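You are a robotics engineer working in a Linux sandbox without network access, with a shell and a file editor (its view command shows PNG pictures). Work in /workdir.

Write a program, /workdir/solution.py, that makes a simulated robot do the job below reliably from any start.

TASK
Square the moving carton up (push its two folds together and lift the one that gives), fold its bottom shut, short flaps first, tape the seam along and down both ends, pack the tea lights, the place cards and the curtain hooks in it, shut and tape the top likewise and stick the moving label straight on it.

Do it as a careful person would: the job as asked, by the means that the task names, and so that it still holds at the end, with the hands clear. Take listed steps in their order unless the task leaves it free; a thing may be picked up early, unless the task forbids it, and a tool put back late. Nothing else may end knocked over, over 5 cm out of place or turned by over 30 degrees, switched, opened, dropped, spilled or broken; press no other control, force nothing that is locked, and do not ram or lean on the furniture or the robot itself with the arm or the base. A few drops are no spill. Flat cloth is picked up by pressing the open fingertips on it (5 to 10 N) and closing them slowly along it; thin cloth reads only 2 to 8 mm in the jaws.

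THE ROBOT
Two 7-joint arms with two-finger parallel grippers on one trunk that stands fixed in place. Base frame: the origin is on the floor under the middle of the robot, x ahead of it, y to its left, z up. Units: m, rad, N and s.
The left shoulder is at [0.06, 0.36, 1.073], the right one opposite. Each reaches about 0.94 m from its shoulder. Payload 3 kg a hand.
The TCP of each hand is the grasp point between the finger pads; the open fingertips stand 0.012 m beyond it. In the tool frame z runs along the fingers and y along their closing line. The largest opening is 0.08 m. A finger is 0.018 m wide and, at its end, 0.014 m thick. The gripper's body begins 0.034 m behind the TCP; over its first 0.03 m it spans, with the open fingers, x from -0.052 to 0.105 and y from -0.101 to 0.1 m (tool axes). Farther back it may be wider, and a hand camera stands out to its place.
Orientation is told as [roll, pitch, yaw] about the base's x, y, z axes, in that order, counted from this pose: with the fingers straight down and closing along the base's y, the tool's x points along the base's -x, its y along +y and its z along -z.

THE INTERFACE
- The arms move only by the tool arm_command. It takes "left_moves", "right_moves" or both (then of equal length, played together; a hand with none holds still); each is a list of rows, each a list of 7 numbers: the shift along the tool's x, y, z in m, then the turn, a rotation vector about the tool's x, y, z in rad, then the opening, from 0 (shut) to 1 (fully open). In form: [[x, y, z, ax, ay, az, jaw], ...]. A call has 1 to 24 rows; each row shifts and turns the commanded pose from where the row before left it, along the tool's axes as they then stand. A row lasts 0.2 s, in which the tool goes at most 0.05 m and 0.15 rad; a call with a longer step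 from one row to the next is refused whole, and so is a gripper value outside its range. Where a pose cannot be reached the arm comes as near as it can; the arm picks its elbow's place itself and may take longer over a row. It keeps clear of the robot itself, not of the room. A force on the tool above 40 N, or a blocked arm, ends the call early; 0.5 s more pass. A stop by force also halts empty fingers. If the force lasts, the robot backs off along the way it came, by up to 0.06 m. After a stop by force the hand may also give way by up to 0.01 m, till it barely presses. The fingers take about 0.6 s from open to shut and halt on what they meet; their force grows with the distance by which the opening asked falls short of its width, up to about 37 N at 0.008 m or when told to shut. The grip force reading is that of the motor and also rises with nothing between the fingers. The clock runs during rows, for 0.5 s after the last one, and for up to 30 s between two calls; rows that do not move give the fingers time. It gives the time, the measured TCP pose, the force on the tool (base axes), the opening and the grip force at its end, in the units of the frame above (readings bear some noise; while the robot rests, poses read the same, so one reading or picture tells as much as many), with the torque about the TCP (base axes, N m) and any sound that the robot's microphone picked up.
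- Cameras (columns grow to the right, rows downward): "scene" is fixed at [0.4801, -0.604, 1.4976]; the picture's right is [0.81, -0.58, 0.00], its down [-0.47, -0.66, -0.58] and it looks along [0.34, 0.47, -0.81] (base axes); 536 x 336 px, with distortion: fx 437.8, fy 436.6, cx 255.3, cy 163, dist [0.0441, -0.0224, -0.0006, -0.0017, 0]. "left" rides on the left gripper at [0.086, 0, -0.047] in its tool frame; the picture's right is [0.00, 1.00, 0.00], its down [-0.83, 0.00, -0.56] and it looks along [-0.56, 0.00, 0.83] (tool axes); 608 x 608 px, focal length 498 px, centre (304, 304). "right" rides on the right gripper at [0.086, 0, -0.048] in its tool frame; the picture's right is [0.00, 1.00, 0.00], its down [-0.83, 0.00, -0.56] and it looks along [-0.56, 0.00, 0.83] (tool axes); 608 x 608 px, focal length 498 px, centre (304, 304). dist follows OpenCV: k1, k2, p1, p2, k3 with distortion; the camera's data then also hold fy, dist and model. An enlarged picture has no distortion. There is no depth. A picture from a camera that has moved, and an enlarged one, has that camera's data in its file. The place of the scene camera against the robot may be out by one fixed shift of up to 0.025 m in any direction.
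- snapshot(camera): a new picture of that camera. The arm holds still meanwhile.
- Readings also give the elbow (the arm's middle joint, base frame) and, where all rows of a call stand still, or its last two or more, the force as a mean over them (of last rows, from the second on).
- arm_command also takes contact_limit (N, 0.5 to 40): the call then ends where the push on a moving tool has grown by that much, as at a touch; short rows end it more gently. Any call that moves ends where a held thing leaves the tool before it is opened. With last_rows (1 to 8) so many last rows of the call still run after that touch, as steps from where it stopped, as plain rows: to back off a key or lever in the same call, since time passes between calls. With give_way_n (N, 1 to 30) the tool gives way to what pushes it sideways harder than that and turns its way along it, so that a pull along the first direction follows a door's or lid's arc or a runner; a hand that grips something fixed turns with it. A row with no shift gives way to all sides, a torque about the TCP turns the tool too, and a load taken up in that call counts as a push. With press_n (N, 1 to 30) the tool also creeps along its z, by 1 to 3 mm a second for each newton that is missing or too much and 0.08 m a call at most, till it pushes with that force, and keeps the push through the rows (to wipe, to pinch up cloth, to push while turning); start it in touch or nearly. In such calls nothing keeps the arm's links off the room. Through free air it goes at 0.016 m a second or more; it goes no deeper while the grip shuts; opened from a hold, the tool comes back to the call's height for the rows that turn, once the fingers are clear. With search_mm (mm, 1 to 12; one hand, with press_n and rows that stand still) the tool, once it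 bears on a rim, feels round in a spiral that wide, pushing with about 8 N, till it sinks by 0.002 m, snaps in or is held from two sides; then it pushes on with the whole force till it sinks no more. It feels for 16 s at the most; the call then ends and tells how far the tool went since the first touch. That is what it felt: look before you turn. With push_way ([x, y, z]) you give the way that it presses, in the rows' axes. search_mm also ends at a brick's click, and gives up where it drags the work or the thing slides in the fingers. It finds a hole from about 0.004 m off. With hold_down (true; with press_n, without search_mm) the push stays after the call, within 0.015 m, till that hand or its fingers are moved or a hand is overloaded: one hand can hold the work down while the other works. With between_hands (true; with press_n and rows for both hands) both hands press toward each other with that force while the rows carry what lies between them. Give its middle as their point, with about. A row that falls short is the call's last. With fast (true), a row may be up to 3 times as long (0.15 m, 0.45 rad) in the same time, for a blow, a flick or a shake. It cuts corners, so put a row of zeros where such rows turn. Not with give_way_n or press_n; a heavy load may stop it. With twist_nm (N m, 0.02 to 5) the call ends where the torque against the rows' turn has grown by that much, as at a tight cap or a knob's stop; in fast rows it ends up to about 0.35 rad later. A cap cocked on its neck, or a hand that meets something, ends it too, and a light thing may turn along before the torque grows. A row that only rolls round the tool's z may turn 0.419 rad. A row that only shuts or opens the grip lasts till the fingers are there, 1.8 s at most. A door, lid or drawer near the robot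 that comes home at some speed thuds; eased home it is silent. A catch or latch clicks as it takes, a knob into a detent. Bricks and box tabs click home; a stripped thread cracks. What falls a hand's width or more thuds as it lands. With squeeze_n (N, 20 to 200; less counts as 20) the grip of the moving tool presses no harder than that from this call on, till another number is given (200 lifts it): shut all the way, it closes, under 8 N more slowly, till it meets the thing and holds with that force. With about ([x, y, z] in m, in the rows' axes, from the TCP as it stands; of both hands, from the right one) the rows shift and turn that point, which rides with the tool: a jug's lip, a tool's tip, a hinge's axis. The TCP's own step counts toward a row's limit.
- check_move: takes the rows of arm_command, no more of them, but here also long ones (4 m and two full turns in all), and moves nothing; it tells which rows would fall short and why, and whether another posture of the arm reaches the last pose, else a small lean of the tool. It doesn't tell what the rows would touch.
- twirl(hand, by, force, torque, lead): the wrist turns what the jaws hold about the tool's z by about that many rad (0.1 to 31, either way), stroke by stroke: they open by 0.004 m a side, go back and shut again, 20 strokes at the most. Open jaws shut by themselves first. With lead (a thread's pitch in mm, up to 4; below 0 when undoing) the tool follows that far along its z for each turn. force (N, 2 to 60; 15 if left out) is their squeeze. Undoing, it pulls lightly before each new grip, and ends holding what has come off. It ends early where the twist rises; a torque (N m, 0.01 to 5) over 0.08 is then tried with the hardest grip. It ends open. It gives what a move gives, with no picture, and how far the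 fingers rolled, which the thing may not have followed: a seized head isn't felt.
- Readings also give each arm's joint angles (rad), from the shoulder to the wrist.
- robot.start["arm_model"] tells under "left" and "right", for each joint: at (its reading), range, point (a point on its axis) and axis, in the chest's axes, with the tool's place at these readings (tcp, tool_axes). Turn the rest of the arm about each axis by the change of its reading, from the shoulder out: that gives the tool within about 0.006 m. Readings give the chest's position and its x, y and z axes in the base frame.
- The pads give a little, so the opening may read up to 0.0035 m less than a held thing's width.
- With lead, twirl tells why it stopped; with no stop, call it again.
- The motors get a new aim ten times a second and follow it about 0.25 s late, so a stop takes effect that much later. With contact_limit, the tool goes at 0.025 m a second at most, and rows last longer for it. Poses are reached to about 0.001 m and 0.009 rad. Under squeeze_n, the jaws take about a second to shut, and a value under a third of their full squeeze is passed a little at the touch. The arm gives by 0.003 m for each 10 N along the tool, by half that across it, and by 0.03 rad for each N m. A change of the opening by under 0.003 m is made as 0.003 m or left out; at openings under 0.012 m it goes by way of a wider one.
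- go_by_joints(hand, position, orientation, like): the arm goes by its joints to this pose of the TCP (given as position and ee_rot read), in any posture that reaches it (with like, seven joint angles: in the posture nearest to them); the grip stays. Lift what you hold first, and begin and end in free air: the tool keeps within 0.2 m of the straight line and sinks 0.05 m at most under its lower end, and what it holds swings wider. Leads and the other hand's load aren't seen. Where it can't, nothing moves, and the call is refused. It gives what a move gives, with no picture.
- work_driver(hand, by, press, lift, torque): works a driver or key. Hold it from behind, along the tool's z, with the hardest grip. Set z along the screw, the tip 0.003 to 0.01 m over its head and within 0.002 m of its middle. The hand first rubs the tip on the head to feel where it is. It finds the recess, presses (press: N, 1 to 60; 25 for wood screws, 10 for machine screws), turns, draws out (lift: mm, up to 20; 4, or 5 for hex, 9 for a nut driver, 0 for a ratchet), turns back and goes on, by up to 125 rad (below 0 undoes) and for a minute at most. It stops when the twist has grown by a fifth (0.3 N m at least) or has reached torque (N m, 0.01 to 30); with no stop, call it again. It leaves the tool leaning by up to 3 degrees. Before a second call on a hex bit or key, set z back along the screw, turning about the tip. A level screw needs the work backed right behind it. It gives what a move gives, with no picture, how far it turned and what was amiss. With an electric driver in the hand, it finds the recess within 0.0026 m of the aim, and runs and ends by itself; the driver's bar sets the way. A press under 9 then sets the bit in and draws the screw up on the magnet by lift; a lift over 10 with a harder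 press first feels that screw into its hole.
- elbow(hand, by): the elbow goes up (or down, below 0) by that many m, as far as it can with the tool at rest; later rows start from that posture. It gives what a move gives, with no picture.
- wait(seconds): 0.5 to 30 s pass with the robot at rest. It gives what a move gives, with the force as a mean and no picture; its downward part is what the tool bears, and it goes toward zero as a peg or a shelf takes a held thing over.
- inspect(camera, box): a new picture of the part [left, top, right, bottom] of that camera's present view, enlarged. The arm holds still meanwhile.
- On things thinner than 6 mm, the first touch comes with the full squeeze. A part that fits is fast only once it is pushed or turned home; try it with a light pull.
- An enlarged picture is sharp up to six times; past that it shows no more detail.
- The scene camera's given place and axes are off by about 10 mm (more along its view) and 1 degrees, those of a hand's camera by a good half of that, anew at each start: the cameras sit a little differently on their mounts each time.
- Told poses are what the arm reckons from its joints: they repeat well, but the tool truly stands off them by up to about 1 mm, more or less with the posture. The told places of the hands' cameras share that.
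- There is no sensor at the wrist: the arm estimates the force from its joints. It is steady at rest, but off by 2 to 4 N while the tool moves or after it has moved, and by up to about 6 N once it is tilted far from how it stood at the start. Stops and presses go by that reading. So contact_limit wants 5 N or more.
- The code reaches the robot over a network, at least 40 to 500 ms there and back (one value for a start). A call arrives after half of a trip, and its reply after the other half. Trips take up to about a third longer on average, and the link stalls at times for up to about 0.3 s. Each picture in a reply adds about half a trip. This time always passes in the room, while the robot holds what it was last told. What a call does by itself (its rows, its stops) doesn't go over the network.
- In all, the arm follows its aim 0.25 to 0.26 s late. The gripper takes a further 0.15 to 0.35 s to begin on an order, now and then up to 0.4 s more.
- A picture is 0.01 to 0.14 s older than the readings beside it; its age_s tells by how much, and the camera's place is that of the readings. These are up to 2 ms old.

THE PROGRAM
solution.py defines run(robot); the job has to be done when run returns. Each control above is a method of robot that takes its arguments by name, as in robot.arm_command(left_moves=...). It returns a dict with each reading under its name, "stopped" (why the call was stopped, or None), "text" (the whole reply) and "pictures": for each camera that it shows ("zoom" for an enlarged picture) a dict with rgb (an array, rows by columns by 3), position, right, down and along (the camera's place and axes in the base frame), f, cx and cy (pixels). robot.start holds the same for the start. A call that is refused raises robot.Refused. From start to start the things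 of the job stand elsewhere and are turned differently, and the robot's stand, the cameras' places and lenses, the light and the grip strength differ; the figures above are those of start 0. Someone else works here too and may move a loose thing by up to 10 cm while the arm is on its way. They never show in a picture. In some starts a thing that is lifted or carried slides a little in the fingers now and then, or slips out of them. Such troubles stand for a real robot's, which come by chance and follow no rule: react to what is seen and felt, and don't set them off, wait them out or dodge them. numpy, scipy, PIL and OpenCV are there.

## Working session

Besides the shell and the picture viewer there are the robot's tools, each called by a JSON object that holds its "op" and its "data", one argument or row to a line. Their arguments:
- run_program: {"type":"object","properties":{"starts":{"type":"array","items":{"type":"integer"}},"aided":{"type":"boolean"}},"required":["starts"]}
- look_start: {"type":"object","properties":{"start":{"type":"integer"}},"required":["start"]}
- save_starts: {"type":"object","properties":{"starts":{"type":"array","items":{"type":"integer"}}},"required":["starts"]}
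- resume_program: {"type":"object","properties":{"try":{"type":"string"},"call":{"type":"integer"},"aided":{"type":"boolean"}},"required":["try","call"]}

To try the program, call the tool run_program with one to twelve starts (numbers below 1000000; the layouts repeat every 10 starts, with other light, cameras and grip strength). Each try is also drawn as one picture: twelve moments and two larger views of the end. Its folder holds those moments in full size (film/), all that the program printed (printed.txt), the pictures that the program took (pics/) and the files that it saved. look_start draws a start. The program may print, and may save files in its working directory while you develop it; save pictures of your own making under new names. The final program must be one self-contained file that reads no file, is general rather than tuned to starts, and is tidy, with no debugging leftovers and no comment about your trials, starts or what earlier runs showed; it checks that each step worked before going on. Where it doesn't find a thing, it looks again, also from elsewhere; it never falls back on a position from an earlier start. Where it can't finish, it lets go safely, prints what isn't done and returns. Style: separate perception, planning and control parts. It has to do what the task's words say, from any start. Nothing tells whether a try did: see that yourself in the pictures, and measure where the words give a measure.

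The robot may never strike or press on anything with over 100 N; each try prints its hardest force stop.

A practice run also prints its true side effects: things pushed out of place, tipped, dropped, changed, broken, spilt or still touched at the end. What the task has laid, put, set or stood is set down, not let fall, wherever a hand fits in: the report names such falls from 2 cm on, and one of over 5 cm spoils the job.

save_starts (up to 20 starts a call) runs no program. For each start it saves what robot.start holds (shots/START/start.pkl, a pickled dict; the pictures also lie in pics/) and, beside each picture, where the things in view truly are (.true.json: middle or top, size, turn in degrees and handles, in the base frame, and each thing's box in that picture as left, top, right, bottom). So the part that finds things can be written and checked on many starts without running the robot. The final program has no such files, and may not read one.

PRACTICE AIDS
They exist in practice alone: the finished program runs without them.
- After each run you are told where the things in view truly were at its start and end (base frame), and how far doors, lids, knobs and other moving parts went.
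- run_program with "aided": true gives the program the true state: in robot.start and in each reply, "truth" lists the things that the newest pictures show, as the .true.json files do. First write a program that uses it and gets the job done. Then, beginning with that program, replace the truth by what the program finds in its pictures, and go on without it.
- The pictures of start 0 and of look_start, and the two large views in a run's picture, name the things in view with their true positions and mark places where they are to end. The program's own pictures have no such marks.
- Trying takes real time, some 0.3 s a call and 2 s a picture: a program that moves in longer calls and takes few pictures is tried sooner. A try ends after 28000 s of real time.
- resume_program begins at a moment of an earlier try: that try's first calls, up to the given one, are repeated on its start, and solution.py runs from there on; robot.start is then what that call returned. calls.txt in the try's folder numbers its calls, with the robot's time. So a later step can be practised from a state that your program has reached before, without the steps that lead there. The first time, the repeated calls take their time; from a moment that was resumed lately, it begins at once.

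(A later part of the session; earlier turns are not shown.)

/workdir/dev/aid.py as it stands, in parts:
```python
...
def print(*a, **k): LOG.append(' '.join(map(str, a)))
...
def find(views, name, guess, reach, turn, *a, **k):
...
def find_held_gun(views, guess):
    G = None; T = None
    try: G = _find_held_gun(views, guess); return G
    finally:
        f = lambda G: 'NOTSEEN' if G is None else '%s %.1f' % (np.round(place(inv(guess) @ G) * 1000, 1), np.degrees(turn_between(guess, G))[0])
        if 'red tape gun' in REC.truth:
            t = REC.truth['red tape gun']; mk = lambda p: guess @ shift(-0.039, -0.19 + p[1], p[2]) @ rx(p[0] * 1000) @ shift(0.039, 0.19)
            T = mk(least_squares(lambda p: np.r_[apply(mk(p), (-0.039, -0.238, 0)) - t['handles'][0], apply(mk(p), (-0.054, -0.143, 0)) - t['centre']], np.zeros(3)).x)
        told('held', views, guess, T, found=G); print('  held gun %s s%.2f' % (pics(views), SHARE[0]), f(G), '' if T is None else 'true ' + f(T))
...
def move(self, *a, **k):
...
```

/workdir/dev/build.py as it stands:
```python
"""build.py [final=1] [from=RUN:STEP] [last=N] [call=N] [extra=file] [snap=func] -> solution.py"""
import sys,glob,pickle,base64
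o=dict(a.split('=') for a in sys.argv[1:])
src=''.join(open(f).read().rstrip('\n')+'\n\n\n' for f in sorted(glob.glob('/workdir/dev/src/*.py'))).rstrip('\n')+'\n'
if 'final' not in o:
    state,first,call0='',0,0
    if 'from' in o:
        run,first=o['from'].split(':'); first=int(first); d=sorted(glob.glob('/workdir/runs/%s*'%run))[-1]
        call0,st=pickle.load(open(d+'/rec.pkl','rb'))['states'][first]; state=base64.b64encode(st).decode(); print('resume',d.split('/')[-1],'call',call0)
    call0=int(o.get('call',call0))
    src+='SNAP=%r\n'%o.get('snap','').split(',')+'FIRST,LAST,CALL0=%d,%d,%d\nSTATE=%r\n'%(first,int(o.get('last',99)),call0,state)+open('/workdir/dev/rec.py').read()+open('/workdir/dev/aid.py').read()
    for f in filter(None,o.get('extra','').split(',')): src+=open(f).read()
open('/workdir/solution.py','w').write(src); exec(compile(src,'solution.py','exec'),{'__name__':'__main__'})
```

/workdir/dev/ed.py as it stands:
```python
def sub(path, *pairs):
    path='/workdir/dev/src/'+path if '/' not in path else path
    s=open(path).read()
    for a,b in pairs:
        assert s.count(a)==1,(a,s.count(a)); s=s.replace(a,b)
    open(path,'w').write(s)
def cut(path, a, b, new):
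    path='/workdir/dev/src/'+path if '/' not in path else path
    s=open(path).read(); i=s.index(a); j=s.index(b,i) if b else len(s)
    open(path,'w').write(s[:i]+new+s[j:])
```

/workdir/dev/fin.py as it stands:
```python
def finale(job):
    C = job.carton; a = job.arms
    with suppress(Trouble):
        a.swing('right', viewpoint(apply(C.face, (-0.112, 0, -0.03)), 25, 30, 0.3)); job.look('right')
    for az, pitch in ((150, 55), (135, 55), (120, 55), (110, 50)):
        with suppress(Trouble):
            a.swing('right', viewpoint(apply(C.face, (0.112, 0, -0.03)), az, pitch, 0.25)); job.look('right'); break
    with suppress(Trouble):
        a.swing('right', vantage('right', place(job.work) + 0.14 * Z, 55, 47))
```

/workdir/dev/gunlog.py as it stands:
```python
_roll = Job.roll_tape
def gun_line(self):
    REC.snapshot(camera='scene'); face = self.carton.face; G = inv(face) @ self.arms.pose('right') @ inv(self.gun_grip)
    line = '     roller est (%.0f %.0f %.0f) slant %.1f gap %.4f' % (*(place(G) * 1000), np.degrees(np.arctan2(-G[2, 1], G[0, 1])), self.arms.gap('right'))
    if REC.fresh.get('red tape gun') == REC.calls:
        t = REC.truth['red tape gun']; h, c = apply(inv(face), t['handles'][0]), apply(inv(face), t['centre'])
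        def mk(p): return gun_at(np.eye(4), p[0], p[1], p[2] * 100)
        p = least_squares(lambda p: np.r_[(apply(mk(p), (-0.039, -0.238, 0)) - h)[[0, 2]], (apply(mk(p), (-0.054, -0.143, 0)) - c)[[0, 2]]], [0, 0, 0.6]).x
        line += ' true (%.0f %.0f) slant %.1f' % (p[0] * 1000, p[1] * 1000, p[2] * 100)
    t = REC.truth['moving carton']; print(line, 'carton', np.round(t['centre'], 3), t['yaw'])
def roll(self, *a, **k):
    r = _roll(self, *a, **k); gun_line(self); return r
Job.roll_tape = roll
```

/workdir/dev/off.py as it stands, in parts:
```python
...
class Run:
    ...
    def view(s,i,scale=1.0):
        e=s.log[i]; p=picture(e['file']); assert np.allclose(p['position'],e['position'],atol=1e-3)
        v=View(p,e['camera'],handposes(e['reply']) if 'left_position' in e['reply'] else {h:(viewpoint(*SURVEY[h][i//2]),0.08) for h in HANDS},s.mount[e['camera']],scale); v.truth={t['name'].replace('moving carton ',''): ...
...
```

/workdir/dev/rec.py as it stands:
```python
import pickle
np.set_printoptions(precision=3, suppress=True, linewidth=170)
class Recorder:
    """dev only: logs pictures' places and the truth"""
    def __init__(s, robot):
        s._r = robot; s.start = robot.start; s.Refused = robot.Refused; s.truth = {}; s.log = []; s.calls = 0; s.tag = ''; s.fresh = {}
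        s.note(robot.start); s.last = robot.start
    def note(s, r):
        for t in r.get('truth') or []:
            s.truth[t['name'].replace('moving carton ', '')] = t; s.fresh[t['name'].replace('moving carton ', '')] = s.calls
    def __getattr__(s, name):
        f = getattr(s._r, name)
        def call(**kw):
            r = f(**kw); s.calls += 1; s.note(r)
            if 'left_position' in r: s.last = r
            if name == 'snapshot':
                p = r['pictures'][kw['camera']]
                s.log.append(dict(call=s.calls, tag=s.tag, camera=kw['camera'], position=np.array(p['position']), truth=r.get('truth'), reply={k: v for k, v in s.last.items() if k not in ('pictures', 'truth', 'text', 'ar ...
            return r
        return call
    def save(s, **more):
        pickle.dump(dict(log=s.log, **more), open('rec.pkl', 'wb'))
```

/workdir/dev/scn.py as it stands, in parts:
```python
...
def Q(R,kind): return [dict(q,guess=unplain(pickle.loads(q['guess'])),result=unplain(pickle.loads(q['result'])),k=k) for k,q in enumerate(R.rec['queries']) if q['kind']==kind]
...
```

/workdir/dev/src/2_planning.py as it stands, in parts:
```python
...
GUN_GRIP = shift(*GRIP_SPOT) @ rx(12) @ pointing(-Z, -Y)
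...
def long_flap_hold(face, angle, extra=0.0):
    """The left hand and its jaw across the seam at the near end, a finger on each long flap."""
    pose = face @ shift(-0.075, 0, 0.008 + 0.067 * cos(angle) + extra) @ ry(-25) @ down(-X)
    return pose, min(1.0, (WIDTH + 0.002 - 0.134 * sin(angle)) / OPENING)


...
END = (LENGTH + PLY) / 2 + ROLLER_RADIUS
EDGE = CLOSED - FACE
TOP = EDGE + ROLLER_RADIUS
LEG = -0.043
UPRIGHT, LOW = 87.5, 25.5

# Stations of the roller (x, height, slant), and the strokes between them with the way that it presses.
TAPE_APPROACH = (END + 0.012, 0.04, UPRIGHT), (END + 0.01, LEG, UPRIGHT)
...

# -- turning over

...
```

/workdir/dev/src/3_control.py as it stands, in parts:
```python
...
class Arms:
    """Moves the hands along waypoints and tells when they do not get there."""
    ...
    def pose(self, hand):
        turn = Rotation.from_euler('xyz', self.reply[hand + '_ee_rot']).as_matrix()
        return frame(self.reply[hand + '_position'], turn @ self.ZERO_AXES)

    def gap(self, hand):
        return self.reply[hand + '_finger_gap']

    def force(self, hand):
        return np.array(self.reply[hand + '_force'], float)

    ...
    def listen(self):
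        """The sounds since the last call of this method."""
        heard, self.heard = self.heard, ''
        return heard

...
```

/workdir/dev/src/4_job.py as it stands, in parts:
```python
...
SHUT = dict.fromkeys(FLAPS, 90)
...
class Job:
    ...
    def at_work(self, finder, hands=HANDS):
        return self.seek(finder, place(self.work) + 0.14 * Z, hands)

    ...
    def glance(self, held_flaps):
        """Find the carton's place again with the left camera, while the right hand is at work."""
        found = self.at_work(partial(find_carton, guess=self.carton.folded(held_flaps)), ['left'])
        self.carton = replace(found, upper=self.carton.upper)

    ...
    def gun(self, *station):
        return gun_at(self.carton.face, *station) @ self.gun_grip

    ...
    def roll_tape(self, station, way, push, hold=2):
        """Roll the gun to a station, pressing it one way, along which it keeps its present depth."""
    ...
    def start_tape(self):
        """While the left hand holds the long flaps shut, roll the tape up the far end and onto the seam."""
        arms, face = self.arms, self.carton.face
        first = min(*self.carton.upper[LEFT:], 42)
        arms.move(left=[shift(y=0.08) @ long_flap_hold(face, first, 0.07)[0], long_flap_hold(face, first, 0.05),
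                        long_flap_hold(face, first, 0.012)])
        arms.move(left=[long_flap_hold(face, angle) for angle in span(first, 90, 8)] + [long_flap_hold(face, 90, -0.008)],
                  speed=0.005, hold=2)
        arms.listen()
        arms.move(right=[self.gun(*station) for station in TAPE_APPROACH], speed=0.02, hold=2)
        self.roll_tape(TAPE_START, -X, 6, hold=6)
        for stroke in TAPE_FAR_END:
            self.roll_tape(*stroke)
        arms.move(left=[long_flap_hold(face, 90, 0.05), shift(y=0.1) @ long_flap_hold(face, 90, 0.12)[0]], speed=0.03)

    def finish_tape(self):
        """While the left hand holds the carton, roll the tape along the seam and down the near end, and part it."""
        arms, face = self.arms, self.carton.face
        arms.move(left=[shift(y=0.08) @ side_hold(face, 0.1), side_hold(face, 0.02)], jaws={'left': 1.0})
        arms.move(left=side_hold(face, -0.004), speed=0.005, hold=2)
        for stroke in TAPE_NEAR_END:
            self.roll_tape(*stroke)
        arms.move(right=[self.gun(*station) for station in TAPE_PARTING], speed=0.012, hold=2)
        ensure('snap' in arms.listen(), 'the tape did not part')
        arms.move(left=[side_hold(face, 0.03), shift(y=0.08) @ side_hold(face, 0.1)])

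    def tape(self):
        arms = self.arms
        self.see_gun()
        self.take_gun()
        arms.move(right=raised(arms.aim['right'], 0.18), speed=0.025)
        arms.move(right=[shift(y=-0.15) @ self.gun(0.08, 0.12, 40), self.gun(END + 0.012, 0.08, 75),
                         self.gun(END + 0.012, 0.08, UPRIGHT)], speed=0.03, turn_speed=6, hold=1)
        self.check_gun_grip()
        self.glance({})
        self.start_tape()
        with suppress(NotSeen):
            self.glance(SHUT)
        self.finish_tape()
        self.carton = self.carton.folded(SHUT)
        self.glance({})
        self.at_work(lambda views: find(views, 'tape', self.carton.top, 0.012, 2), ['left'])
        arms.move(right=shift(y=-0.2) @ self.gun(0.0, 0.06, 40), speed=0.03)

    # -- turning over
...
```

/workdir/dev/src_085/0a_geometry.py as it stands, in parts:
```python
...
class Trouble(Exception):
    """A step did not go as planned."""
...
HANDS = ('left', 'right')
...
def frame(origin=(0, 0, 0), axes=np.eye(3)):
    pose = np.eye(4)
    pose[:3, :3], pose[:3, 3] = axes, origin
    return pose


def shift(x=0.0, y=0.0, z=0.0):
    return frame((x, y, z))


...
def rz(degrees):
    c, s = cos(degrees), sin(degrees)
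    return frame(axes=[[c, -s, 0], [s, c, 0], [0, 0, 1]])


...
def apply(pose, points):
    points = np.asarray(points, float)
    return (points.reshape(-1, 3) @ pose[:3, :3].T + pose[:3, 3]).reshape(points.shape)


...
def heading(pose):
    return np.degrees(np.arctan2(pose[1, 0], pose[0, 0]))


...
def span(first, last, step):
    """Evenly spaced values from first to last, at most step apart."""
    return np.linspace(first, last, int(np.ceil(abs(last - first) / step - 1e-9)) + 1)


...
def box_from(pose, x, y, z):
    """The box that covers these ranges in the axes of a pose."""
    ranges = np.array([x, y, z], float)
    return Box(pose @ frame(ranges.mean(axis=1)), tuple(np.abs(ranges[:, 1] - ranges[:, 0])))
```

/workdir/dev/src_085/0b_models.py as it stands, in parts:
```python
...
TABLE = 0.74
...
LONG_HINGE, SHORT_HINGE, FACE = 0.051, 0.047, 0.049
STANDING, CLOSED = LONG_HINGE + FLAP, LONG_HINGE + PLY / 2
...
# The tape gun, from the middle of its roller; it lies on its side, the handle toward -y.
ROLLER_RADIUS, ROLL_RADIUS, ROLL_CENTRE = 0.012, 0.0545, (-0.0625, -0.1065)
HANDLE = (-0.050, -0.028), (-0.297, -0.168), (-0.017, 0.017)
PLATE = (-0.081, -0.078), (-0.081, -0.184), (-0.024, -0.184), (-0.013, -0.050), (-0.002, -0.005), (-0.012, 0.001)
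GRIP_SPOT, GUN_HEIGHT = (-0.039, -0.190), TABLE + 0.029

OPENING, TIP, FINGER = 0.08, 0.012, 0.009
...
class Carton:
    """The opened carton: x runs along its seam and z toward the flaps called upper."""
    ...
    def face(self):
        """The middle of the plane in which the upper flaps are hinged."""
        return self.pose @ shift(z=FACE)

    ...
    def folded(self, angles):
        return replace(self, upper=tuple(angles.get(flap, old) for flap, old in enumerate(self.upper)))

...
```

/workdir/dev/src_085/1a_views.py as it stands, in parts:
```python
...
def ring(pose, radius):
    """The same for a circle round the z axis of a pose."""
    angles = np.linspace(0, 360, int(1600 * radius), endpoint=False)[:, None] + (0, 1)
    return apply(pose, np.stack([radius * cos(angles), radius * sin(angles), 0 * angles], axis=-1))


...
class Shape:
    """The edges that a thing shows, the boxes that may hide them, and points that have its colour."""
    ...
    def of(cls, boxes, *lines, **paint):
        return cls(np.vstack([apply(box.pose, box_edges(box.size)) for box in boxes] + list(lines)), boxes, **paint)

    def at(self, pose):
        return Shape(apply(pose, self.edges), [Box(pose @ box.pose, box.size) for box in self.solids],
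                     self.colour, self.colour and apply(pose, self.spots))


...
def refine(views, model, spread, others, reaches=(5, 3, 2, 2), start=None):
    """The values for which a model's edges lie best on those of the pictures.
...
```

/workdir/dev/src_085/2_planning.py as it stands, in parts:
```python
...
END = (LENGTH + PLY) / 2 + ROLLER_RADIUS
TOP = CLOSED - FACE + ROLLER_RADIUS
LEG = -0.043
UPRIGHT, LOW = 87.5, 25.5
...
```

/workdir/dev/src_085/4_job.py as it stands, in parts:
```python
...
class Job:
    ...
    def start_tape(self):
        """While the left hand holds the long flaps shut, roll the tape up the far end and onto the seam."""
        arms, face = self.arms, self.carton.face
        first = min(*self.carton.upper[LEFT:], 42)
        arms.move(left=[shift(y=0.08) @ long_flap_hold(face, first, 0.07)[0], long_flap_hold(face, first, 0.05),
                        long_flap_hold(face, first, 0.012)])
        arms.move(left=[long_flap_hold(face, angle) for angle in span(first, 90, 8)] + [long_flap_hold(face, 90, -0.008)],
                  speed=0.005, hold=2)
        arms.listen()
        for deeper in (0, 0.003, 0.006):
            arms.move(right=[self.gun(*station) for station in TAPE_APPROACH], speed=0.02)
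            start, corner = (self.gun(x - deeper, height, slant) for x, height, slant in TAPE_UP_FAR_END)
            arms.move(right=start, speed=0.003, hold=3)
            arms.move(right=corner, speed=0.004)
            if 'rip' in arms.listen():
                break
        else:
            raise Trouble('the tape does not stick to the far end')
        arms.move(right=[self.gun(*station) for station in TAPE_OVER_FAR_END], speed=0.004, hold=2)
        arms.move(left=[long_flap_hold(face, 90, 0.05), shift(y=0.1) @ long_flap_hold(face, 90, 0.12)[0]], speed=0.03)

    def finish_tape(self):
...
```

View /workdir/v/a.png

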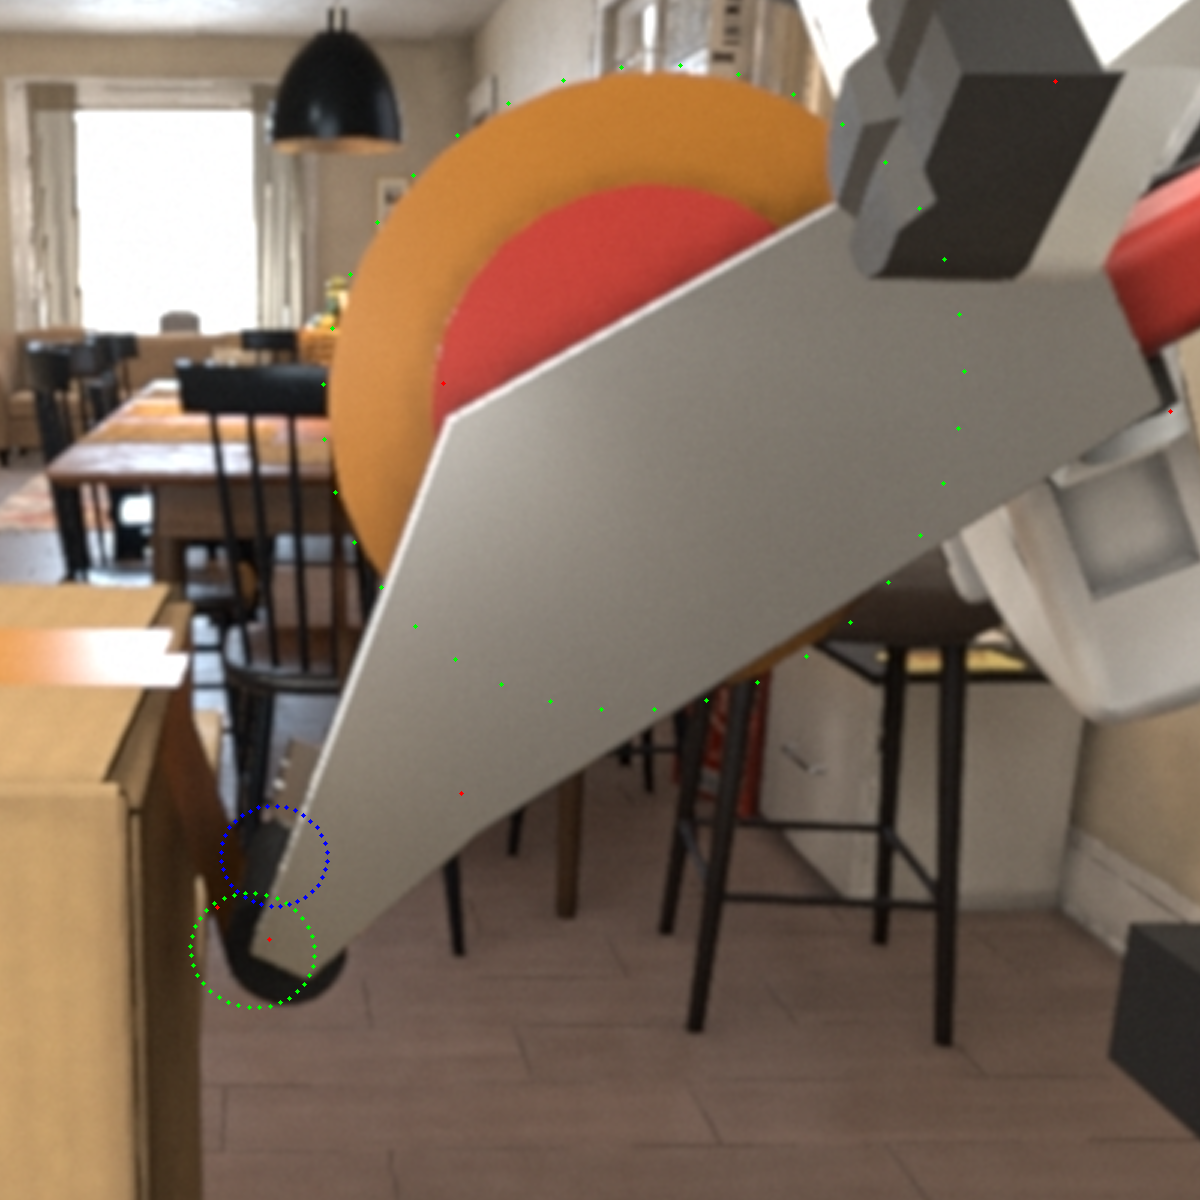

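```bash
cd /workdir; cat dev/src/1b_finders.py
```

```text
# ---------------------------------------------------------------------------
# Perception: how the cameras sit on the hands
# ---------------------------------------------------------------------------

MOUNT_SPREAD = np.tile([0.005, 0.005, 0.007, 0.5, 0.5, 0.5], 2)


def remount(views, values):
    """Give the views the mounts that six values for each hand's camera stand for."""
    mounts = {hand: nudge(values[6 * index:][:6]) for index, hand in enumerate(HANDS)}
    for view in views:
        view.remount(mounts[view.hand])
    return mounts


def matched_rays(views):
    """For each pair of views, the rays of the features that both show."""
    sift, features, pairs = cv2.SIFT_create(2500, contrastThreshold=0.015), [], []
    for view in views:
        points, traits = sift.detectAndCompute(cv2.cvtColor(view.rgb, cv2.COLOR_RGB2GRAY), None)
        if len(points) > 2:
            features.append((view, view.rays([point.pt for point in points]), traits))
    for (first, first_rays, first_traits), (second, second_rays, second_traits) in itertools.combinations(features, 2):
        matches = cv2.BFMatcher().knnMatch(first_traits, second_traits, k=2)
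        index = np.array([(a.queryIdx, a.trainIdx) for a, b in matches if a.distance < 0.75 * b.distance])
        if len(index):
            pairs.append((first, second, first_rays[index[:, 0]], second_rays[index[:, 1]]))
    return pairs


def mounts_by_features(views):
    """How far each camera sits off its told place: its rays must meet those of the other views."""
    def misses(scaled, pairs):
        remount(views, scaled * MOUNT_SPREAD)
        for first, second, first_rays, second_rays in pairs:
            rays = first_rays @ first.pose[:3, :3].T, second_rays @ second.pose[:3, :3].T
            normals = np.cross(second.eye - first.eye, rays)
            yield first.f * np.sum(normals[0] * rays[1], axis=1) / np.hypot(*norm(normals, axis=2))

    def residuals(scaled, pairs):
        return np.concatenate([miss / np.sqrt(max(len(miss) / 20, 1)) for miss in misses(scaled, pairs)] + [scaled])

    matches, scaled = matched_rays(views), np.zeros(12)
    for gate in (20, 6, 2.5, 2):
        pairs = [(first, second, first_rays[abs(miss) < gate], second_rays[abs(miss) < gate])
                 for (first, second, first_rays, second_rays), miss in zip(matches, misses(scaled, matches))]
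        scaled = least_squares(residuals, scaled, args=(pairs,), loss='soft_l1', f_scale=gate / 4).x
    return scaled * MOUNT_SPREAD


def mounts_by_edges(views, rough, poses, others):
    """The mounts with which all pictures of the things at these poses agree best."""
    def model(values):
        remount(views, values)
        shapes = [SHAPES[name].at(slid(poses[name], change)) for name, change in zip(poses, values[12:].reshape(-1, 3))]
        return Shape(np.vstack([shape.edges for shape in shapes]), [box for shape in shapes for box in shape.solids])

    spread = [*MOUNT_SPREAD, *(0.01, 0.01, 3) * len(poses)]
    return refine(views, model, spread, others, (8, 6, 4, 3, 2, 2), np.append(rough, np.zeros(3 * len(poses))))[:12]


# ---------------------------------------------------------------------------
# Perception: finding the things
# ---------------------------------------------------------------------------

class NotSeen(Trouble):
    """The pictures do not show a thing."""


def grid(xs, ys, z):
    return np.array([(x, y, z) for x in xs for y in ys])


def outline(*corners):
    return np.vstack([line(*ends) for ends in itertools.pairwise(corners)])


def block_shape(size, colour):
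    spots = grid(np.linspace(-0.42, 0.42, 4), (-0.36, 0.36), 0.5) * size
    return Shape.of([Box(np.eye(4), size)], colour=colour, spots=spots)


def gun_shapes():
    """The tape gun from the side of its roll, and from the side of its steel plate."""
    hub = shift(*ROLL_CENTRE)
    handle = box_from(np.eye(4), *(np.add(ends, (0.001, -0.001)) for ends in HANDLE))
    rim, core = (ring(hub @ shift(z=0.024), radius) for radius in (ROLL_RADIUS, 0.038))
    spots = np.vstack([grid([place(handle.pose)[0]], (-0.18, -0.215, -0.25, -0.285), 0.017),
                       apply(hub, grid((-0.02, 0.02), (-0.02, 0.02), 0.024))])
    roll_side = Shape.of([handle], rim, core, ring(hub @ shift(z=0.029), 0.014), ring(shift(z=0.025), ROLLER_RADIUS),
                         colour='red', spots=spots)
    plate = outline(*[(x, y, -0.029) for x, y in PLATE + PLATE[:1]])
    beside_plate = np.vstack([rim, core]) * (1, 1, -1)
    return roll_side, Shape.of([handle], plate, beside_plate[beside_plate[:, 0, 0] < PLATE[0][0] - 0.004],
                               rim[rim[:, 0, 0] > ROLL_CENTRE[0] + 0.025])


def flat_shape():
    """The flat carton's upper layer, a short and a long wall with two flaps each; the slits count most."""
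    lines = []
    for body, reach, fold, flap, slit, low in ((0.047, 0.128, 0.1913, 0.1875, 0.0329, 0.0065),
                                               (0.051, 0.132, -0.1913, -0.1875, 0.0277, 0.0112)):
        lines += [line((-body, fold, low), (body, fold, low)), line((-reach, flap, 0.002), (-reach, slit, 0.002))]
        for side in (1, -1):
            corners = np.array([(body, flap, low), (reach, flap, low), (reach, slit, 0.012), (body, slit, 0.012)])
            corners[:, 0] *= side
            lines += [outline(*corners)] + 3 * [line(*corners[2:])]
    return Shape.of([], *lines)


SHAPES = {'board': block_shape(BOARD_SIZE, 'dark'), 'label': block_shape((*LABEL_SIZE, 0.0004), 'white'),
          'flat carton': flat_shape(), 'tape': Shape.of([], *(line((-0.1, y, 0), (0.1, y, 0)) for y in (-0.024, 0.024))),
          **dict(zip(('tape gun', 'held gun'), gun_shapes())),
          **{name: block_shape(size, PACK_COLOURS[name]) for name, size in PACK_SIZES.items()}}


def candidates(views, shape, pose, reach, turn, count, others=()):
    """The likeliest poses of a shape that has slid over the table from a pose, but not into other things."""
    placed, size = shape.at(pose), norm(np.ptp(shape.edges[:, 0], axis=0)) / 2
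    blur = 3 if size < 0.1 else 6 if reach > 0.05 else 4
    step = 0.0015 * blur * min(1, 1500 * max(norm(view.eye - place(pose)) / view.f for view in views))
    changes = slides(pose, reach, step, turn, np.degrees(1.3 * step / size))
    for box in others:
        changes = changes[box.distance((changes @ pose)[:, :3, 3]) > 0.01]
    if shape.colour:
        counts = cover(views, placed, changes)
        changes = changes[np.argsort(-counts)[:min(8000 // len(views), np.sum(counts >= 0.6 * counts.max()))]]
    scores, poses = search(views, placed, changes, blur), changes @ pose
    ends = poses[:, :3, 3] + size * np.array([1, -1])[:, None, None] * poses[:, :3, 0]
    for _ in range(count):
        best = np.argmax(scores)
        yield poses[best]
        scores[norm(ends - ends[:, best, None], axis=-1).max(axis=0) < 3 * step] = -np.inf


def fit(views, shape, pose, others):
    """The pose next to a rough one; a fine search tells close parallel edges apart."""
    def refined(start, reaches):
        return slid(start, refine(views, lambda values: shape.at(slid(start, values)), (0.01, 0.01, 5), others, reaches))

    pose = refined(pose, (8, 6, 4))
    changes = slides(pose, 0.005, 0.001, 0, 1)
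    return refined(changes[np.argmax(search(views, shape.at(pose), changes, 1, 300))] @ pose, (2, 2))


def require(views, name, shape, others, least):
    """Make sure that the pictures bear out a shape's edges and its colour."""
    share = support(views, shape, others)
    if shape.colour:
        hits = [view.coloured(shape.spots, shape.colour)[view.sees(shape.spots, others)] for view in views]
        share *= min(1, 2 * sum(map(np.sum, hits)) / max(sum(map(len, hits)), 3))
    if share < least:
        raise NotSeen(f'the {name} cannot be seen')


def find(views, name, guess, reach, turn, others=(), shape=None, least=0.5):
    """The pose of a thing that lies within some distance and angle of a guess."""
    shape = shape or SHAPES[name]
    fits = [fit(views, shape, rough, others) for rough in candidates(views, shape, guess, reach, turn, 4, others)]
    best = max(fits, key=lambda pose: merit(views, shape.at(pose), others, 1))
    require(views, name, shape.at(best), others, least)
    return best


def find_table_edge(views, board):
    xs = board[0, 3] + span(-0.3, -0.18, 0.002)
    edge = Shape.of([], line((0, -0.5, TABLE), (0, 0.35, TABLE)))
    return xs[np.argmax(search(views, edge, np.array([shift(x) for x in xs]), 3))]


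def find_all(views):
    """The cameras' mounts, the scene and the flat carton."""
    rough = mounts_by_features(views)
    remount(views, rough)
    board = find(views, 'board', shift(0.8, 0.15, BOARD_TOP - BOARD_SIZE[2] / 2), 0.2, 25)
    label = find(views, 'label', board @ shift(0.08, 0, LABEL_HEIGHT - board[2, 3]), 0.1, 25)
    others = [feeder_box(label)]
    poses = {'board': board, 'label': label,
             'tape gun': find(views, 'tape gun', shift(0.9, -0.5, GUN_HEIGHT) @ rz(-90), 0.22, 55),
             'flat carton': find(views, 'flat carton', shift(0.75, -0.2, TABLE), 0.16, 22)}
    for name, size in PACK_SIZES.items():
        poses[name] = find(views, name, board @ shift(-0.06, 0, (BOARD_SIZE[2] + size[2]) / 2), 0.17, 90, others)
    mounts = remount(views, mounts_by_edges(views, rough, poses, others))
    poses = {name: fit(views, SHAPES[name], pose, others) for name, pose in poses.items()}
    scene = Scene(find_table_edge(views, board), Box(poses['board'], BOARD_SIZE), poses['label'], poses['tape gun'],
                  {name: Box(poses[name], size) for name, size in PACK_SIZES.items()})
    return mounts, scene, poses['flat carton']


def find_pack(views, name, guess, reach, turn, others):
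    return Box(find(views, name, guess.pose, reach, turn, others, block_shape(guess.size, PACK_COLOURS[name])), guess.size)


def find_stray_pack(views, name, around, board, others):
    """A pack anywhere around a place, on the board or on the table, on its back or on its side."""
    length, width, height = PACK_SIZES[name]
    found = []
    for size, level in itertools.product(((length, width, height), (length, height, width)), (BOARD_TOP, TABLE)):
        shape = block_shape(size, PACK_COLOURS[name])
        with suppress(NotSeen):
            pose = find(views, name, shift(*around[:2], level + size[2] / 2), 0.25, 90, others, shape)
            if (board.distance([*pose[:2, 3], BOARD_TOP]) < 0.001) == (level == BOARD_TOP):
                found.append((support(views, shape.at(pose), others), Box(pose, size)))
    if not found:
        raise NotSeen(f'the {name} cannot be seen')
    return max(found, key=lambda entry: entry[0])[1]


def find_gripped_pack(views, name, guess):
    """A pack between the fingers, in whose shade its colour tells little."""
    return find(views, name, guess.pose, 0.045, 3, shape=block_shape(guess.size, None), least=0)


def find_stray_gun(views, around):
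    """The gun anywhere around a place and turned any way."""
    shape = SHAPES['tape gun'].at(inv(shift(*ROLL_CENTRE)))
    return find(views, 'tape gun', shift(*around[:2], GUN_HEIGHT), 0.3, 180, shape=shape) @ inv(shift(*ROLL_CENTRE))


def find_held_gun(views, guess):
    """The pose of the gun in the hand, which may have slid or swung between the jaws."""
    def slipped(values):
        return guess @ shift(*GRIP_SPOT) @ frame(values[:3]) @ rx(values[3]) @ inv(shift(*GRIP_SPOT))

    shape = SHAPES['held gun']
    trials = np.array(list(itertools.product([0], span(-0.03, 0.03, 0.004), span(-0.012, 0.012, 0.004), span(-20, 20, 1.5))))
    scores = search(views, shape.at(guess), np.array([slipped(values) for values in trials]) @ inv(guess), 3)
    values = refine(views, lambda values: shape.at(slipped(values)), (0.001, 0.02, 0.004, 10), (), (6, 4, 3, 2, 2),
                    trials[np.argmax(scores)])
    require(views, 'tape gun', shape.at(slipped(values)), (), 0.4)
    return slipped(values * (0, 1, 1, 1))


def fit_carton(views, carton, reaches):
    def changed_by(values):
        return Carton(slid(carton.pose, values), carton.corner + values[3], tuple(carton.upper + values[4:]), carton.lower)

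    spread = [0.01, 0.01, 5, 3] + [6 if flap in carton.loose_flaps else 0.01 for flap in FLAPS]
    return changed_by(refine(views, lambda values: Shape.of(changed_by(values).boxes()), spread, (), reaches))


def find_carton(views, guess):
    """The carton near a guess; two views also tell a flap that stands quite otherwise."""
    def worth(trial):
        return merit(views, Shape.of(trial.boxes()), (), 2)

    shape = Shape.of(replace(guess, pose=np.eye(4)).boxes())
    poses = [*candidates(views, shape, guess.pose, 0.025, 10, 1), *candidates(views, shape, guess.pose, 0.12, 30, 2)]
    carton = max((fit_carton(views, replace(guess, pose=pose), (8, 6, 4)) for pose in poses), key=worth)
    if len(views) > 1:
        carton = max([carton] + [fit_carton(views, replace(carton, corner=carton.corner + change), (6, 4, 3))
                                 for change in (-5, 5)], key=worth)
        for flap in FLAPS[::-1]:
            if flap in carton.loose_flaps:
                other = max((carton.folded({flap: angle}) for angle in span(-40, 84, 4)), key=worth)
                carton = other if worth(other) > worth(carton) + 5 else carton
    carton = fit_carton(views, carton, (4, 3, 2, 2))
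    require(views, 'carton', Shape.of(carton.boxes()), (), 0.38)
    return carton
```

```bash
cd /workdir; export OMP_NUM_THREADS=1 OPENBLAS_NUM_THREADS=1; grep -n "def refine" -A22 dev/src/1a_views.py; cat > dev/t47.py <<'EOF'
exec(open('dev/scn.py').read())
import glob
out=[]
hub = shift(*ROLL_CENTRE); handle = box_from(np.eye(4), *(np.add(ends, (0.001, -0.001)) for ends in HANDLE))
parts={'handle':Shape.of([handle]),'roll':Shape.of([],*(ring(hub @ shift(z=0.024), r) for r in (ROLL_RADIUS, 0.038))),'roller':Shape.of([],ring(shift(z=0.025), ROLLER_RADIUS))}
for d in sorted(glob.glob('runs/08[0-5]_*')):
    try: R=Run(d.split('/')[-1])
    except Exception as e: continue
    for q in Q(R,'find')[:6]:
        if q['name']=='tape gun' and q['found'] is not None and q['reach']==0.12:
            t=[t for t in (R.log[q['views'][0]]['truth'] or []) if t['name']=='red tape gun']
            if not t: continue
            t=t[0]; G=frame(t['handles'][0])@rz(t['yaw']-90); F=q['found']; v=[R.view(q['views'][0])]
            row=[]
            for n,s in parts.items():
                c={'handle':(-0.039,-0.2325,0),'roll':(*ROLL_CENTRE,0),'roller':(0,0,0)}[n]
                P=lambda p: F@shift(*c)@shift(p[0],p[1])@rz(p[2])@inv(shift(*c))
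                p=refine(v,lambda p:s.at(P(p)),(0.01,0.01,5),(),(6,4,3,2,2))
                row.append(apply(inv(G),apply(P(p),c))[:2]*1000)
                if n=='handle': ang=heading(inv(G)@P(p))
            out.append([*row[0],ang,*(row[1]-row[0]),*(row[2]-row[0])]); break
out=np.array(out); print(len(out)); print(np.median(out,0).round(1)); print(np.std(out,0).round(1))
EOF
python3 dev/t47.py
```

```text
236:def refine(views, model, spread, others, reaches=(5, 3, 2, 2), start=None):
237-    """The values for which a model's edges lie best on those of the pictures.
238-
239-    The model makes a shape from the values; the spread tells how far from 0 each is likely to be.
240-    """
241-    spread = np.array(spread, float)
242-    values = np.zeros(len(spread)) if start is None else start
243-    for reach in reaches:
244-        shape, pairs = model(values), []
245-        for view in views:
246-            seen = shown(view, shape, others)
247-            if seen.any():
248-                pairs.append((view, seen, *view.nearest_edges(shape.edges[seen], reach)))
249-
250-        def misses(values):
251-            points = model(values).edges[:, 0]
252-            return np.concatenate([[]] + [((view.pixels(points[seen]) - found) * across).sum(axis=1)
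253-                                          for view, seen, found, across, _ in pairs])
254-
255-        miss, plainness = misses(values), np.concatenate([[]] + [pair[-1] for pair in pairs])
256-        slopes = np.column_stack([(misses(values + step) - miss) * 100 for step in np.diag(spread) / 100])
257-        step = np.zeros(len(values))
258-        for _ in range(8):
11
[ -0.2   6.3   0.2 -26.3 124.4  34.2 230.3]
[1.2 1.3 0.5 0.8 0.3 1.3 0.3]
```

```bash
cd /workdir; export OMP_NUM_THREADS=1 OPENBLAS_NUM_THREADS=1; grep -n "0\.039\|0\.238\|0\.054\b\|-0\.19\b" dev/aid.py dev/gunlog.py dev/src/*.py | cut -c1-150; python3 - <<'EOF'
exec(open('dev/ed.py').read())
sub('0b_models.py',("0.012, 0.0545, (-0.0625, -0.1065)","0.012, 0.0545, (-0.0605, -0.106)"),
("HANDLE = (-0.050, -0.028), (-0.297, -0.168)","HANDLE = (-0.045, -0.023), (-0.295, -0.166)"),
("PLATE = (-0.081, -0.078), (-0.081, -0.184), (-0.024, -0.184), (-0.013, -0.050), (-0.002, -0.005), (-0.012, 0.001)",
 "PLATE = (-0.076, -0.076), (-0.076, -0.182), (-0.019, -0.182), (-0.008, -0.048), (0.003, -0.003), (-0.007, 0.003)"),
("(-0.039, -0.190), TABLE","(-0.034, -0.188), TABLE"))
for f in ('dev/aid.py','dev/gunlog.py'):
    s=open(f).read()
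    s=s.replace('0.039','0.034').replace('0.238','0.2366').replace('(-0.054, -0.143, 0)','(-0.0512, -0.1431, 0)').replace('-0.19 + p[1]','-0.188 + p[1]').replace('shift(0.034, 0.19)','shift(0.034, 0.188)')
    open(f,'w').write(s)
cut('2_planning.py','# Stations of the roller','# -- turning over','''# Stations of the roller: x, height and slant. Where they lie in the carton, the gun's give makes up for it.
TAPE_APPROACH = (END + 0.012, 0.04, UPRIGHT), (END + 0.01, LEG, UPRIGHT)
TAPE_FAR_END = (END - 0.009, LEG, UPRIGHT), (END - 0.009, 0, UPRIGHT)
TAPE_FAR_EDGE, TAPE_REST = (END - 0.016, TOP, UPRIGHT), (0.045, TOP, UPRIGHT)
TAPE_SEAM = (0.02, TOP, 80), (-0.02, TOP, 60), (-0.07, TOP, 35), (-0.1, TOP, LOW), (-END - 0.004, TOP, LOW)
TAPE_NEAR_END = (-END - 0.004, -0.007, LOW), (-END, LEG, LOW)
TAPE_PARTING = (-END - 0.012, LEG, 35), (-END - 0.028, LEG + 0.01, 40), (-END - 0.028, 0.08, 40)


''')
sub('2_planning.py',("EDGE = CLOSED - FACE\nTOP = EDGE + ROLLER_RADIUS\nLEG = -0.043","TOP = CLOSED - FACE + ROLLER_RADIUS\nLEG = -0.05"))
cut('4_job.py',"        arms.move(right=[self.gun(*station) for station in TAPE_APPROACH], speed=0.02, hold=2)","        arms.move(left=[long_flap_hold(face, 90, 0.05)",'''        for deeper in (0, 0.003, 0.006):
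            arms.move(right=[self.gun(*station) for station in TAPE_APPROACH], speed=0.02)
            start, edge = (self.gun(x - deeper, height, slant) for x, height, slant in TAPE_FAR_END)
            arms.move(right=start, speed=0.003, hold=3)
            arms.move(right=edge, speed=0.004)
            if 'rip' in arms.listen():
                break
        else:
            raise Trouble('the tape does not stick to the far end')
        self.roll_tape(TAPE_FAR_EDGE, -X - Z, 5)
        self.roll_tape(TAPE_REST, -Z, 3)
''')
sub('4_job.py',("""        for stroke in TAPE_NEAR_END:
            self.roll_tape(*stroke)
""","""        for station in TAPE_SEAM:
            self.roll_tape(station, -Z, 3)
        arms.move(right=self.gun(*TAPE_NEAR_END[0]), speed=0.004, hold=2)
        push = max(5 - arms.force('right') @ face[:3, 0], 1)
        self.roll_tape(TAPE_NEAR_END[0], X, push, hold=6)
        self.roll_tape(TAPE_NEAR_END[1], X, push)
"""),("        self.carton = self.carton.folded(SHUT)\n        self.glance({})\n        self.at_work(lambda views: find(views, 'tape', self.carton.top, 0.012, 2), ['left'])\n        arms.move(right=shift(y=-0.2) @ self.gun(0.0, 0.06, 40), speed=0.03)\n",
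"        self.carton = self.carton.folded(SHUT)\n        arms.move(right=shift(y=-0.2) @ self.gun(0.0, 0.08, 40), speed=0.03)\n        self.glance({})\n        self.at_work(lambda views: find(views, 'tape', self.carton.top, 0.012, 2), ['left'])\n"))
EOF
cat > dev/one.py <<'EOF'
ATTEMPTS = 1
EOF
python3 dev/build.py from=085_start79:8 last=10 extra=dev/fin.py,dev/gunlog.py,dev/one.py
```

```text
dev/aid.py:13:    return frame(t['handles'][0]) @ rz(t['yaw'] - 90) @ shift(0.039, 0.238)
dev/aid.py:84:            t = REC.truth['red tape gun']; mk = lambda p: guess @ shift(-0.039, -0.19 + p[1], p[2]) @ rx(p[0] * 1000) @ shift(0.039, 0.1
dev/aid.py:85:            T = mk(least_squares(lambda p: np.r_[apply(mk(p), (-0.039, -0.238, 0)) - t['handles'][0], apply(mk(p), (-0.054, -0.143, 0)) 
dev/gunlog.py:8:        p = least_squares(lambda p: np.r_[(apply(mk(p), (-0.039, -0.238, 0)) - h)[[0, 2]], (apply(mk(p), (-0.054, -0.143, 0)) - c)[[0,
dev/src/0b_models.py:25:GRIP_SPOT, GUN_HEIGHT = (-0.039, -0.190), TABLE + 0.029
resume 085_start79 call 145
```

{"op": "resume_program", "data": {
  "try": "085_start79",
  "call": 145,
  "aided": true
}}

```text
start 79: the program ran to its end; ended at 542 s after 64 calls; force stops 0; side effects: none; picture: runs/089_start79/film.png
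truly, at the start (base frame, m): moving carton middle [0.725, -0.131, 0.742], turned -89.0 degrees; tea lights middle [0.657, 0.054, 0.77], turned -5.0 degrees; moving carton inside top [0.68, -0.131, 0.823], turned -89.0 degrees; place cards middle [0.631, 0.172, 0.764], turned -91.0 degrees; curtain hooks middle [0.716, 0.172, 0.766], turned -82.0 degrees; moving label middle [0.848, 0.129, 0.824], turned -87.0 degrees; moving carton back bottom flap middle [0.637, -0.292, 0.751], turned to 0.0 degrees (shut 90.0, open 0.0); moving carton right bottom flap middle [0.641, -0.322, 0.745], turned to -0.0 degrees (shut 90.0, open 0.0); moving carton back wall middle [0.728, -0.29, 0.751], turned to 178.0 degrees (shut 90.0, open 0.0); moving carton right wall middle [0.728, -0.321, 0.745], turned to 2.0 degrees (shut 90.0, open 0.0); moving carton front bottom flap middle [0.633, -0.132, 0.742], turned to 0.0 degrees (shut 90.0, open 0.0); moving carton back top flap middle [0.819, -0.289, 0.751], turned to 0.0 degrees (shut 90.0, open 0.0); moving carton left bottom flap middle [0.637, -0.102, 0.748], turned to 0.0 degrees (shut 90.0, open 0.0); moving carton left wall middle [0.724, -0.1, 0.748], turned to 2.0 degrees (shut 90.0, open 0.0); red tape gun middle [0.77, -0.477, 0.769], turned 13.0 degrees; moving carton front top flap middle [0.816, -0.129, 0.742], turned to 0.0 degrees (shut 90.0, open 0.0)
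truly, at the end (base frame, m): moving carton middle [0.661, -0.14, 0.871], turned 175.0 degrees; tea lights middle [0.657, 0.054, 0.77], turned -5.0 degrees; moving carton inside top [0.654, -0.222, 0.916], turned 175.0 degrees; moving label middle [0.848, 0.129, 0.824], turned -87.0 degrees; red tape gun middle [0.766, -0.588, 0.769], turned 14.0 degrees; moving carton back wall middle [0.653, -0.304, 0.871], turned to 88.2 degrees (shut 90.0, open 0.0); moving carton back bottom flap middle [0.656, -0.263, 0.922], turned to 90.1 degrees (shut 90.0, open 0.0); moving carton back top flap middle [0.653, -0.303, 0.78], turned to 1.0 degrees (shut 90.0, open 0.0); moving carton front bottom flap middle [0.657, -0.181, 0.922], turned to 90.1 degrees (shut 90.0, open 0.0); moving carton left bottom flap middle [0.727, -0.229, 0.918], turned to 89.8 degrees (shut 90.0, open 0.0); moving carton right bottom flap middle [0.586, -0.215, 0.918], turned to 89.8 degrees (shut 90.0, open 0.0); moving carton left wall middle [0.768, -0.231, 0.871], turned to 91.8 degrees (shut 90.0, open 0.0); moving carton right wall middle [0.545, -0.213, 0.871], turned to 91.8 degrees (shut 90.0, open 0.0)
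truly, parts that move: moving carton back bottom flap turns from 90 (shut) to 0 (open) degrees: 0 at the start, 0 to 90.3 on the way, 90.1 at the end; moving carton right bottom flap turns from 90 (shut) to 0 (open) degrees: -0 at the start, -0 to 90 on the way, 89.8 at the end; moving carton back wall turns from 90 (shut) to 0 (open) degrees: 178 at the start, 88.1 to 178 on the way, 88.2 at the end; moving carton right wall turns from 90 (shut) to 0 (open) degrees: 2 at the start, 2 to 91.9 on the way, 91.8 at the end; moving carton front bottom flap turns from 90 (shut) to 0 (open) degrees: 0 at the start, 0 to 90.3 on the way, 90.1 at the end; moving carton back top flap turns from 90 (shut) to 0 (open) degrees: 0 at the start, 0 to 1.5 on the way, 1 at the end; moving carton left bottom flap turns from 90 (shut) to 0 (open) degrees: 0 at the start, 0 to 90 on the way, 89.8 at the end; moving carton left wall turns from 90 (shut) to 0 (open) degrees: 2 at the start, 2 to 91.8 on the way, 91.8 at the end
FAILED | Could not tape the bottom: the carton cannot be seen
```

```bash
cd /workdir; cat $(ls -d runs/* | tail -1)/log.txt | sed 's/ r LIM4 q.*\]/ LIM4/' | cut -c1-200
```

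```text
== 8 tape the bottom (call 145, 401 s)
  tape gun p0 r0.12 s0.78 moved (-2 -1 -1.4) err (2 2 0.3)
   #151 take:1510  gap 0.0218 
  held gun p1 s0.70 [ 0.  -2.5  0. ] 0.3 true [ 0.  -2.3 -0.7] 0.2
  carton p2 s0.50 (0.659 -0.225 0.871|-5) moved (1 -1 -1.3) c92 [86 86 49 50] err (2 -1 -1.3) c+0 [-2, -2, -3, 0] tilt 90
   #161 start_tape:1733  r F[ 0 -2 -5] e[0 1 0] 
   #162 start_tape:1735  l F[ 1  1 11] e[0 0 8] r F[ 0 -1 -5] e[0 1 1] 
   #163 start_tape:1739  l F[ 1  0 11] e[0 0 8] r F[ 0  0 -6] e[-1  0  0] 
   #164 start_tape:1741  l F[ 0  1 12] e[ 0 -1  8] r F[ 4 -1 -7] e[1 0 0] rip
   #165 start_tape:1742  l F[ 1  0 12] e[ 0 -1  7] r F[ 3 -1 -4] e[1 1 2] 
   #166 roll_tape:1726  l F[ 1  0 11] e[ 0 -1  7] r F[ 0 -2 -2] e[0 0 0] rip snap
     roller est (102 0 11) slant 87.8 gap 0.0218 true (103 14) slant 87.6 carton [ 0.66  -0.141  0.871] 175.0
   #168 roll_tape:1726  l F[ 1  1 11] e[ 0 -1  7] r F[ 1  0 -2] e[0 0 0] rip
     roller est (46 0 11) slant 87.4 gap 0.0218 true (45 14) slant 87.6 carton [ 0.66  -0.141  0.871] 175.0
   #170 start_tape:1749  r F[0 1 2] e[0 0 0] 
  carton p5 s0.50 (0.657 -0.221 0.871|-5) moved (-2 4 0.2) c93 [90 90 90 90] err (2 1 -0.0) c+1 [0, 0, 0, 0] tilt 90
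   #174 finish_tape:1755  l F[-3  0 11] e[-1 -1  8] 
   #175 roll_tape:1726  l F[-3  0 12] e[-1 -1  8] r F[1 0 2] e[0 0 0] rip
     roller est (20 -1 11) slant 79.8 gap 0.0218 true (19 14) slant 80.0 carton [ 0.66  -0.141  0.871] 175.0
   #178 roll_tape:1726  l F[-2  0 12] e[-1 -1  8] r F[1 0 5] e[0 0 0] rip
     roller est (-18 1 11) slant 59.4 gap 0.0218 true (-18 14) slant 59.2 carton [ 0.66  -0.141  0.871] 175.0
   #181 roll_tape:1726  l F[-2  0 12] e[-1 -1  8] r F[-1  0  4] e[0 0 0] rip
     roller est (-69 -1 12) slant 34.5 gap 0.0218 true (-70 14) slant 34.2 carton [ 0.66  -0.141  0.871] 175.0
   #183 roll_tape:1726  l F[-2  0 12] e[ 0 -1  8] r F[0 0 1] e[0 0 0] LIM4 rip
     roller est (-100 -0 12) slant 25.5 gap 0.0218 true (-101 15) slant 25.1 carton [ 0.66  -0.141  0.871] 175.0
   #185 roll_tape:1726  l F[-2  0 12] e[ 0 -1  8] r F[ 0 -1 -5] e[0 0 0] LIM4 
     roller est (-131 1 -2) slant 27.0 gap 0.0218 true (-133 -0) slant 26.9 carton [ 0.66  -0.141  0.871] 175.0
   #187 finish_tape:1758  l F[-2  0 12] e[ 0 -1  8] LIM4 
   #188 roll_tape:1726  l F[-1 -1 12] e[ 0 -1  8] r F[-3  1 -5] e[0 0 0] LIM4 
     roller est (-124 -1 -8) slant 26.0 gap 0.0218 true (-125 -6) slant 25.7 carton [ 0.661 -0.141  0.871] 175.0
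   #190 roll_tape:1726  l F[ 1  0 12] e[ 0 -1  8] r F[-2  0 -4] e[0 0 0] LIM4 rip
     roller est (-124 0 -51) slant 25.8 gap 0.0218 true (-124 -49) slant 25.6 carton [ 0.661 -0.141  0.871] 175.0
   #192 finish_tape:1762  l F[ 0  0 12] e[ 0 -1  8] LIM4 snap
  carton p13 s0.37 NOTSEEN err (1 1 -0.0) c+1 [0, 0, 0, 0] tilt 90
  carton p14 s0.36 NOTSEEN err (1 1 -0.0) c+1 [0, 0, 0, 0] tilt 90
  carton p15 s0.33 NOTSEEN err (1 1 -0.0) c+1 [0, 0, 0, 0] tilt 90
Could not tape the bottom: the carton cannot be seen
   #207 set_down:1522  r F[ 1 -2  4] e[-1 -2  3] 
   #208 let_go:1514  r F[ 0 -1  1] e[-2 -2  3] 
```

```bash
cd /workdir; export OMP_NUM_THREADS=1 OPENBLAS_NUM_THREADS=1; cat > dev/x8.py <<'EOF'
def finale(job):
    a = job.arms; a.jaw = {'left': a.gap('left') / OPENING, 'right': 0.0}; a.aim = {h: a.pose(h) for h in HANDS}; job.gun_grip = GUN_GRIP
    job.carton = Carton(shift(0.657, -0.223, 0.871) @ rz(-5))
    Arms.move = _move
    for d in (0.006, 0.009, 0.012, 0.015):
        a.move(right=[job.gun(END + 0.03, 0.02, UPRIGHT), job.gun(END + 0.01, LEG, UPRIGHT)], speed=0.02, hold=2); line = 'd %.3f %s F%s' % (d, a.listen(), np.round(a.force('right')))
        for z in span(LEG, 0, 0.0125):
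            a.move(right=job.gun(END - d, z, UPRIGHT), speed=0.003, hold=2, slack=0.02)
            G = inv(job.carton.face) @ a.pose('right') @ inv(GUN_GRIP)
            line += ' | x%.0f F%.1f,%.1f g%.1f %s' % (G[0, 3] * 1000, *a.force('right')[[0, 2]], a.gap('right') * 1000, a.listen().replace('heard: ', ''))
        print(line); gun_line(job)
        a.move(right=job.gun(END + 0.05, 0, UPRIGHT), speed=0.01, hold=2, slack=0.02); print('  off', a.listen())
EOF
python3 dev/build.py from=085_start79:8 call=163 last=8 extra=dev/gunlog.py,dev/x8.py
```

```text
resume 085_start79 call 145
```

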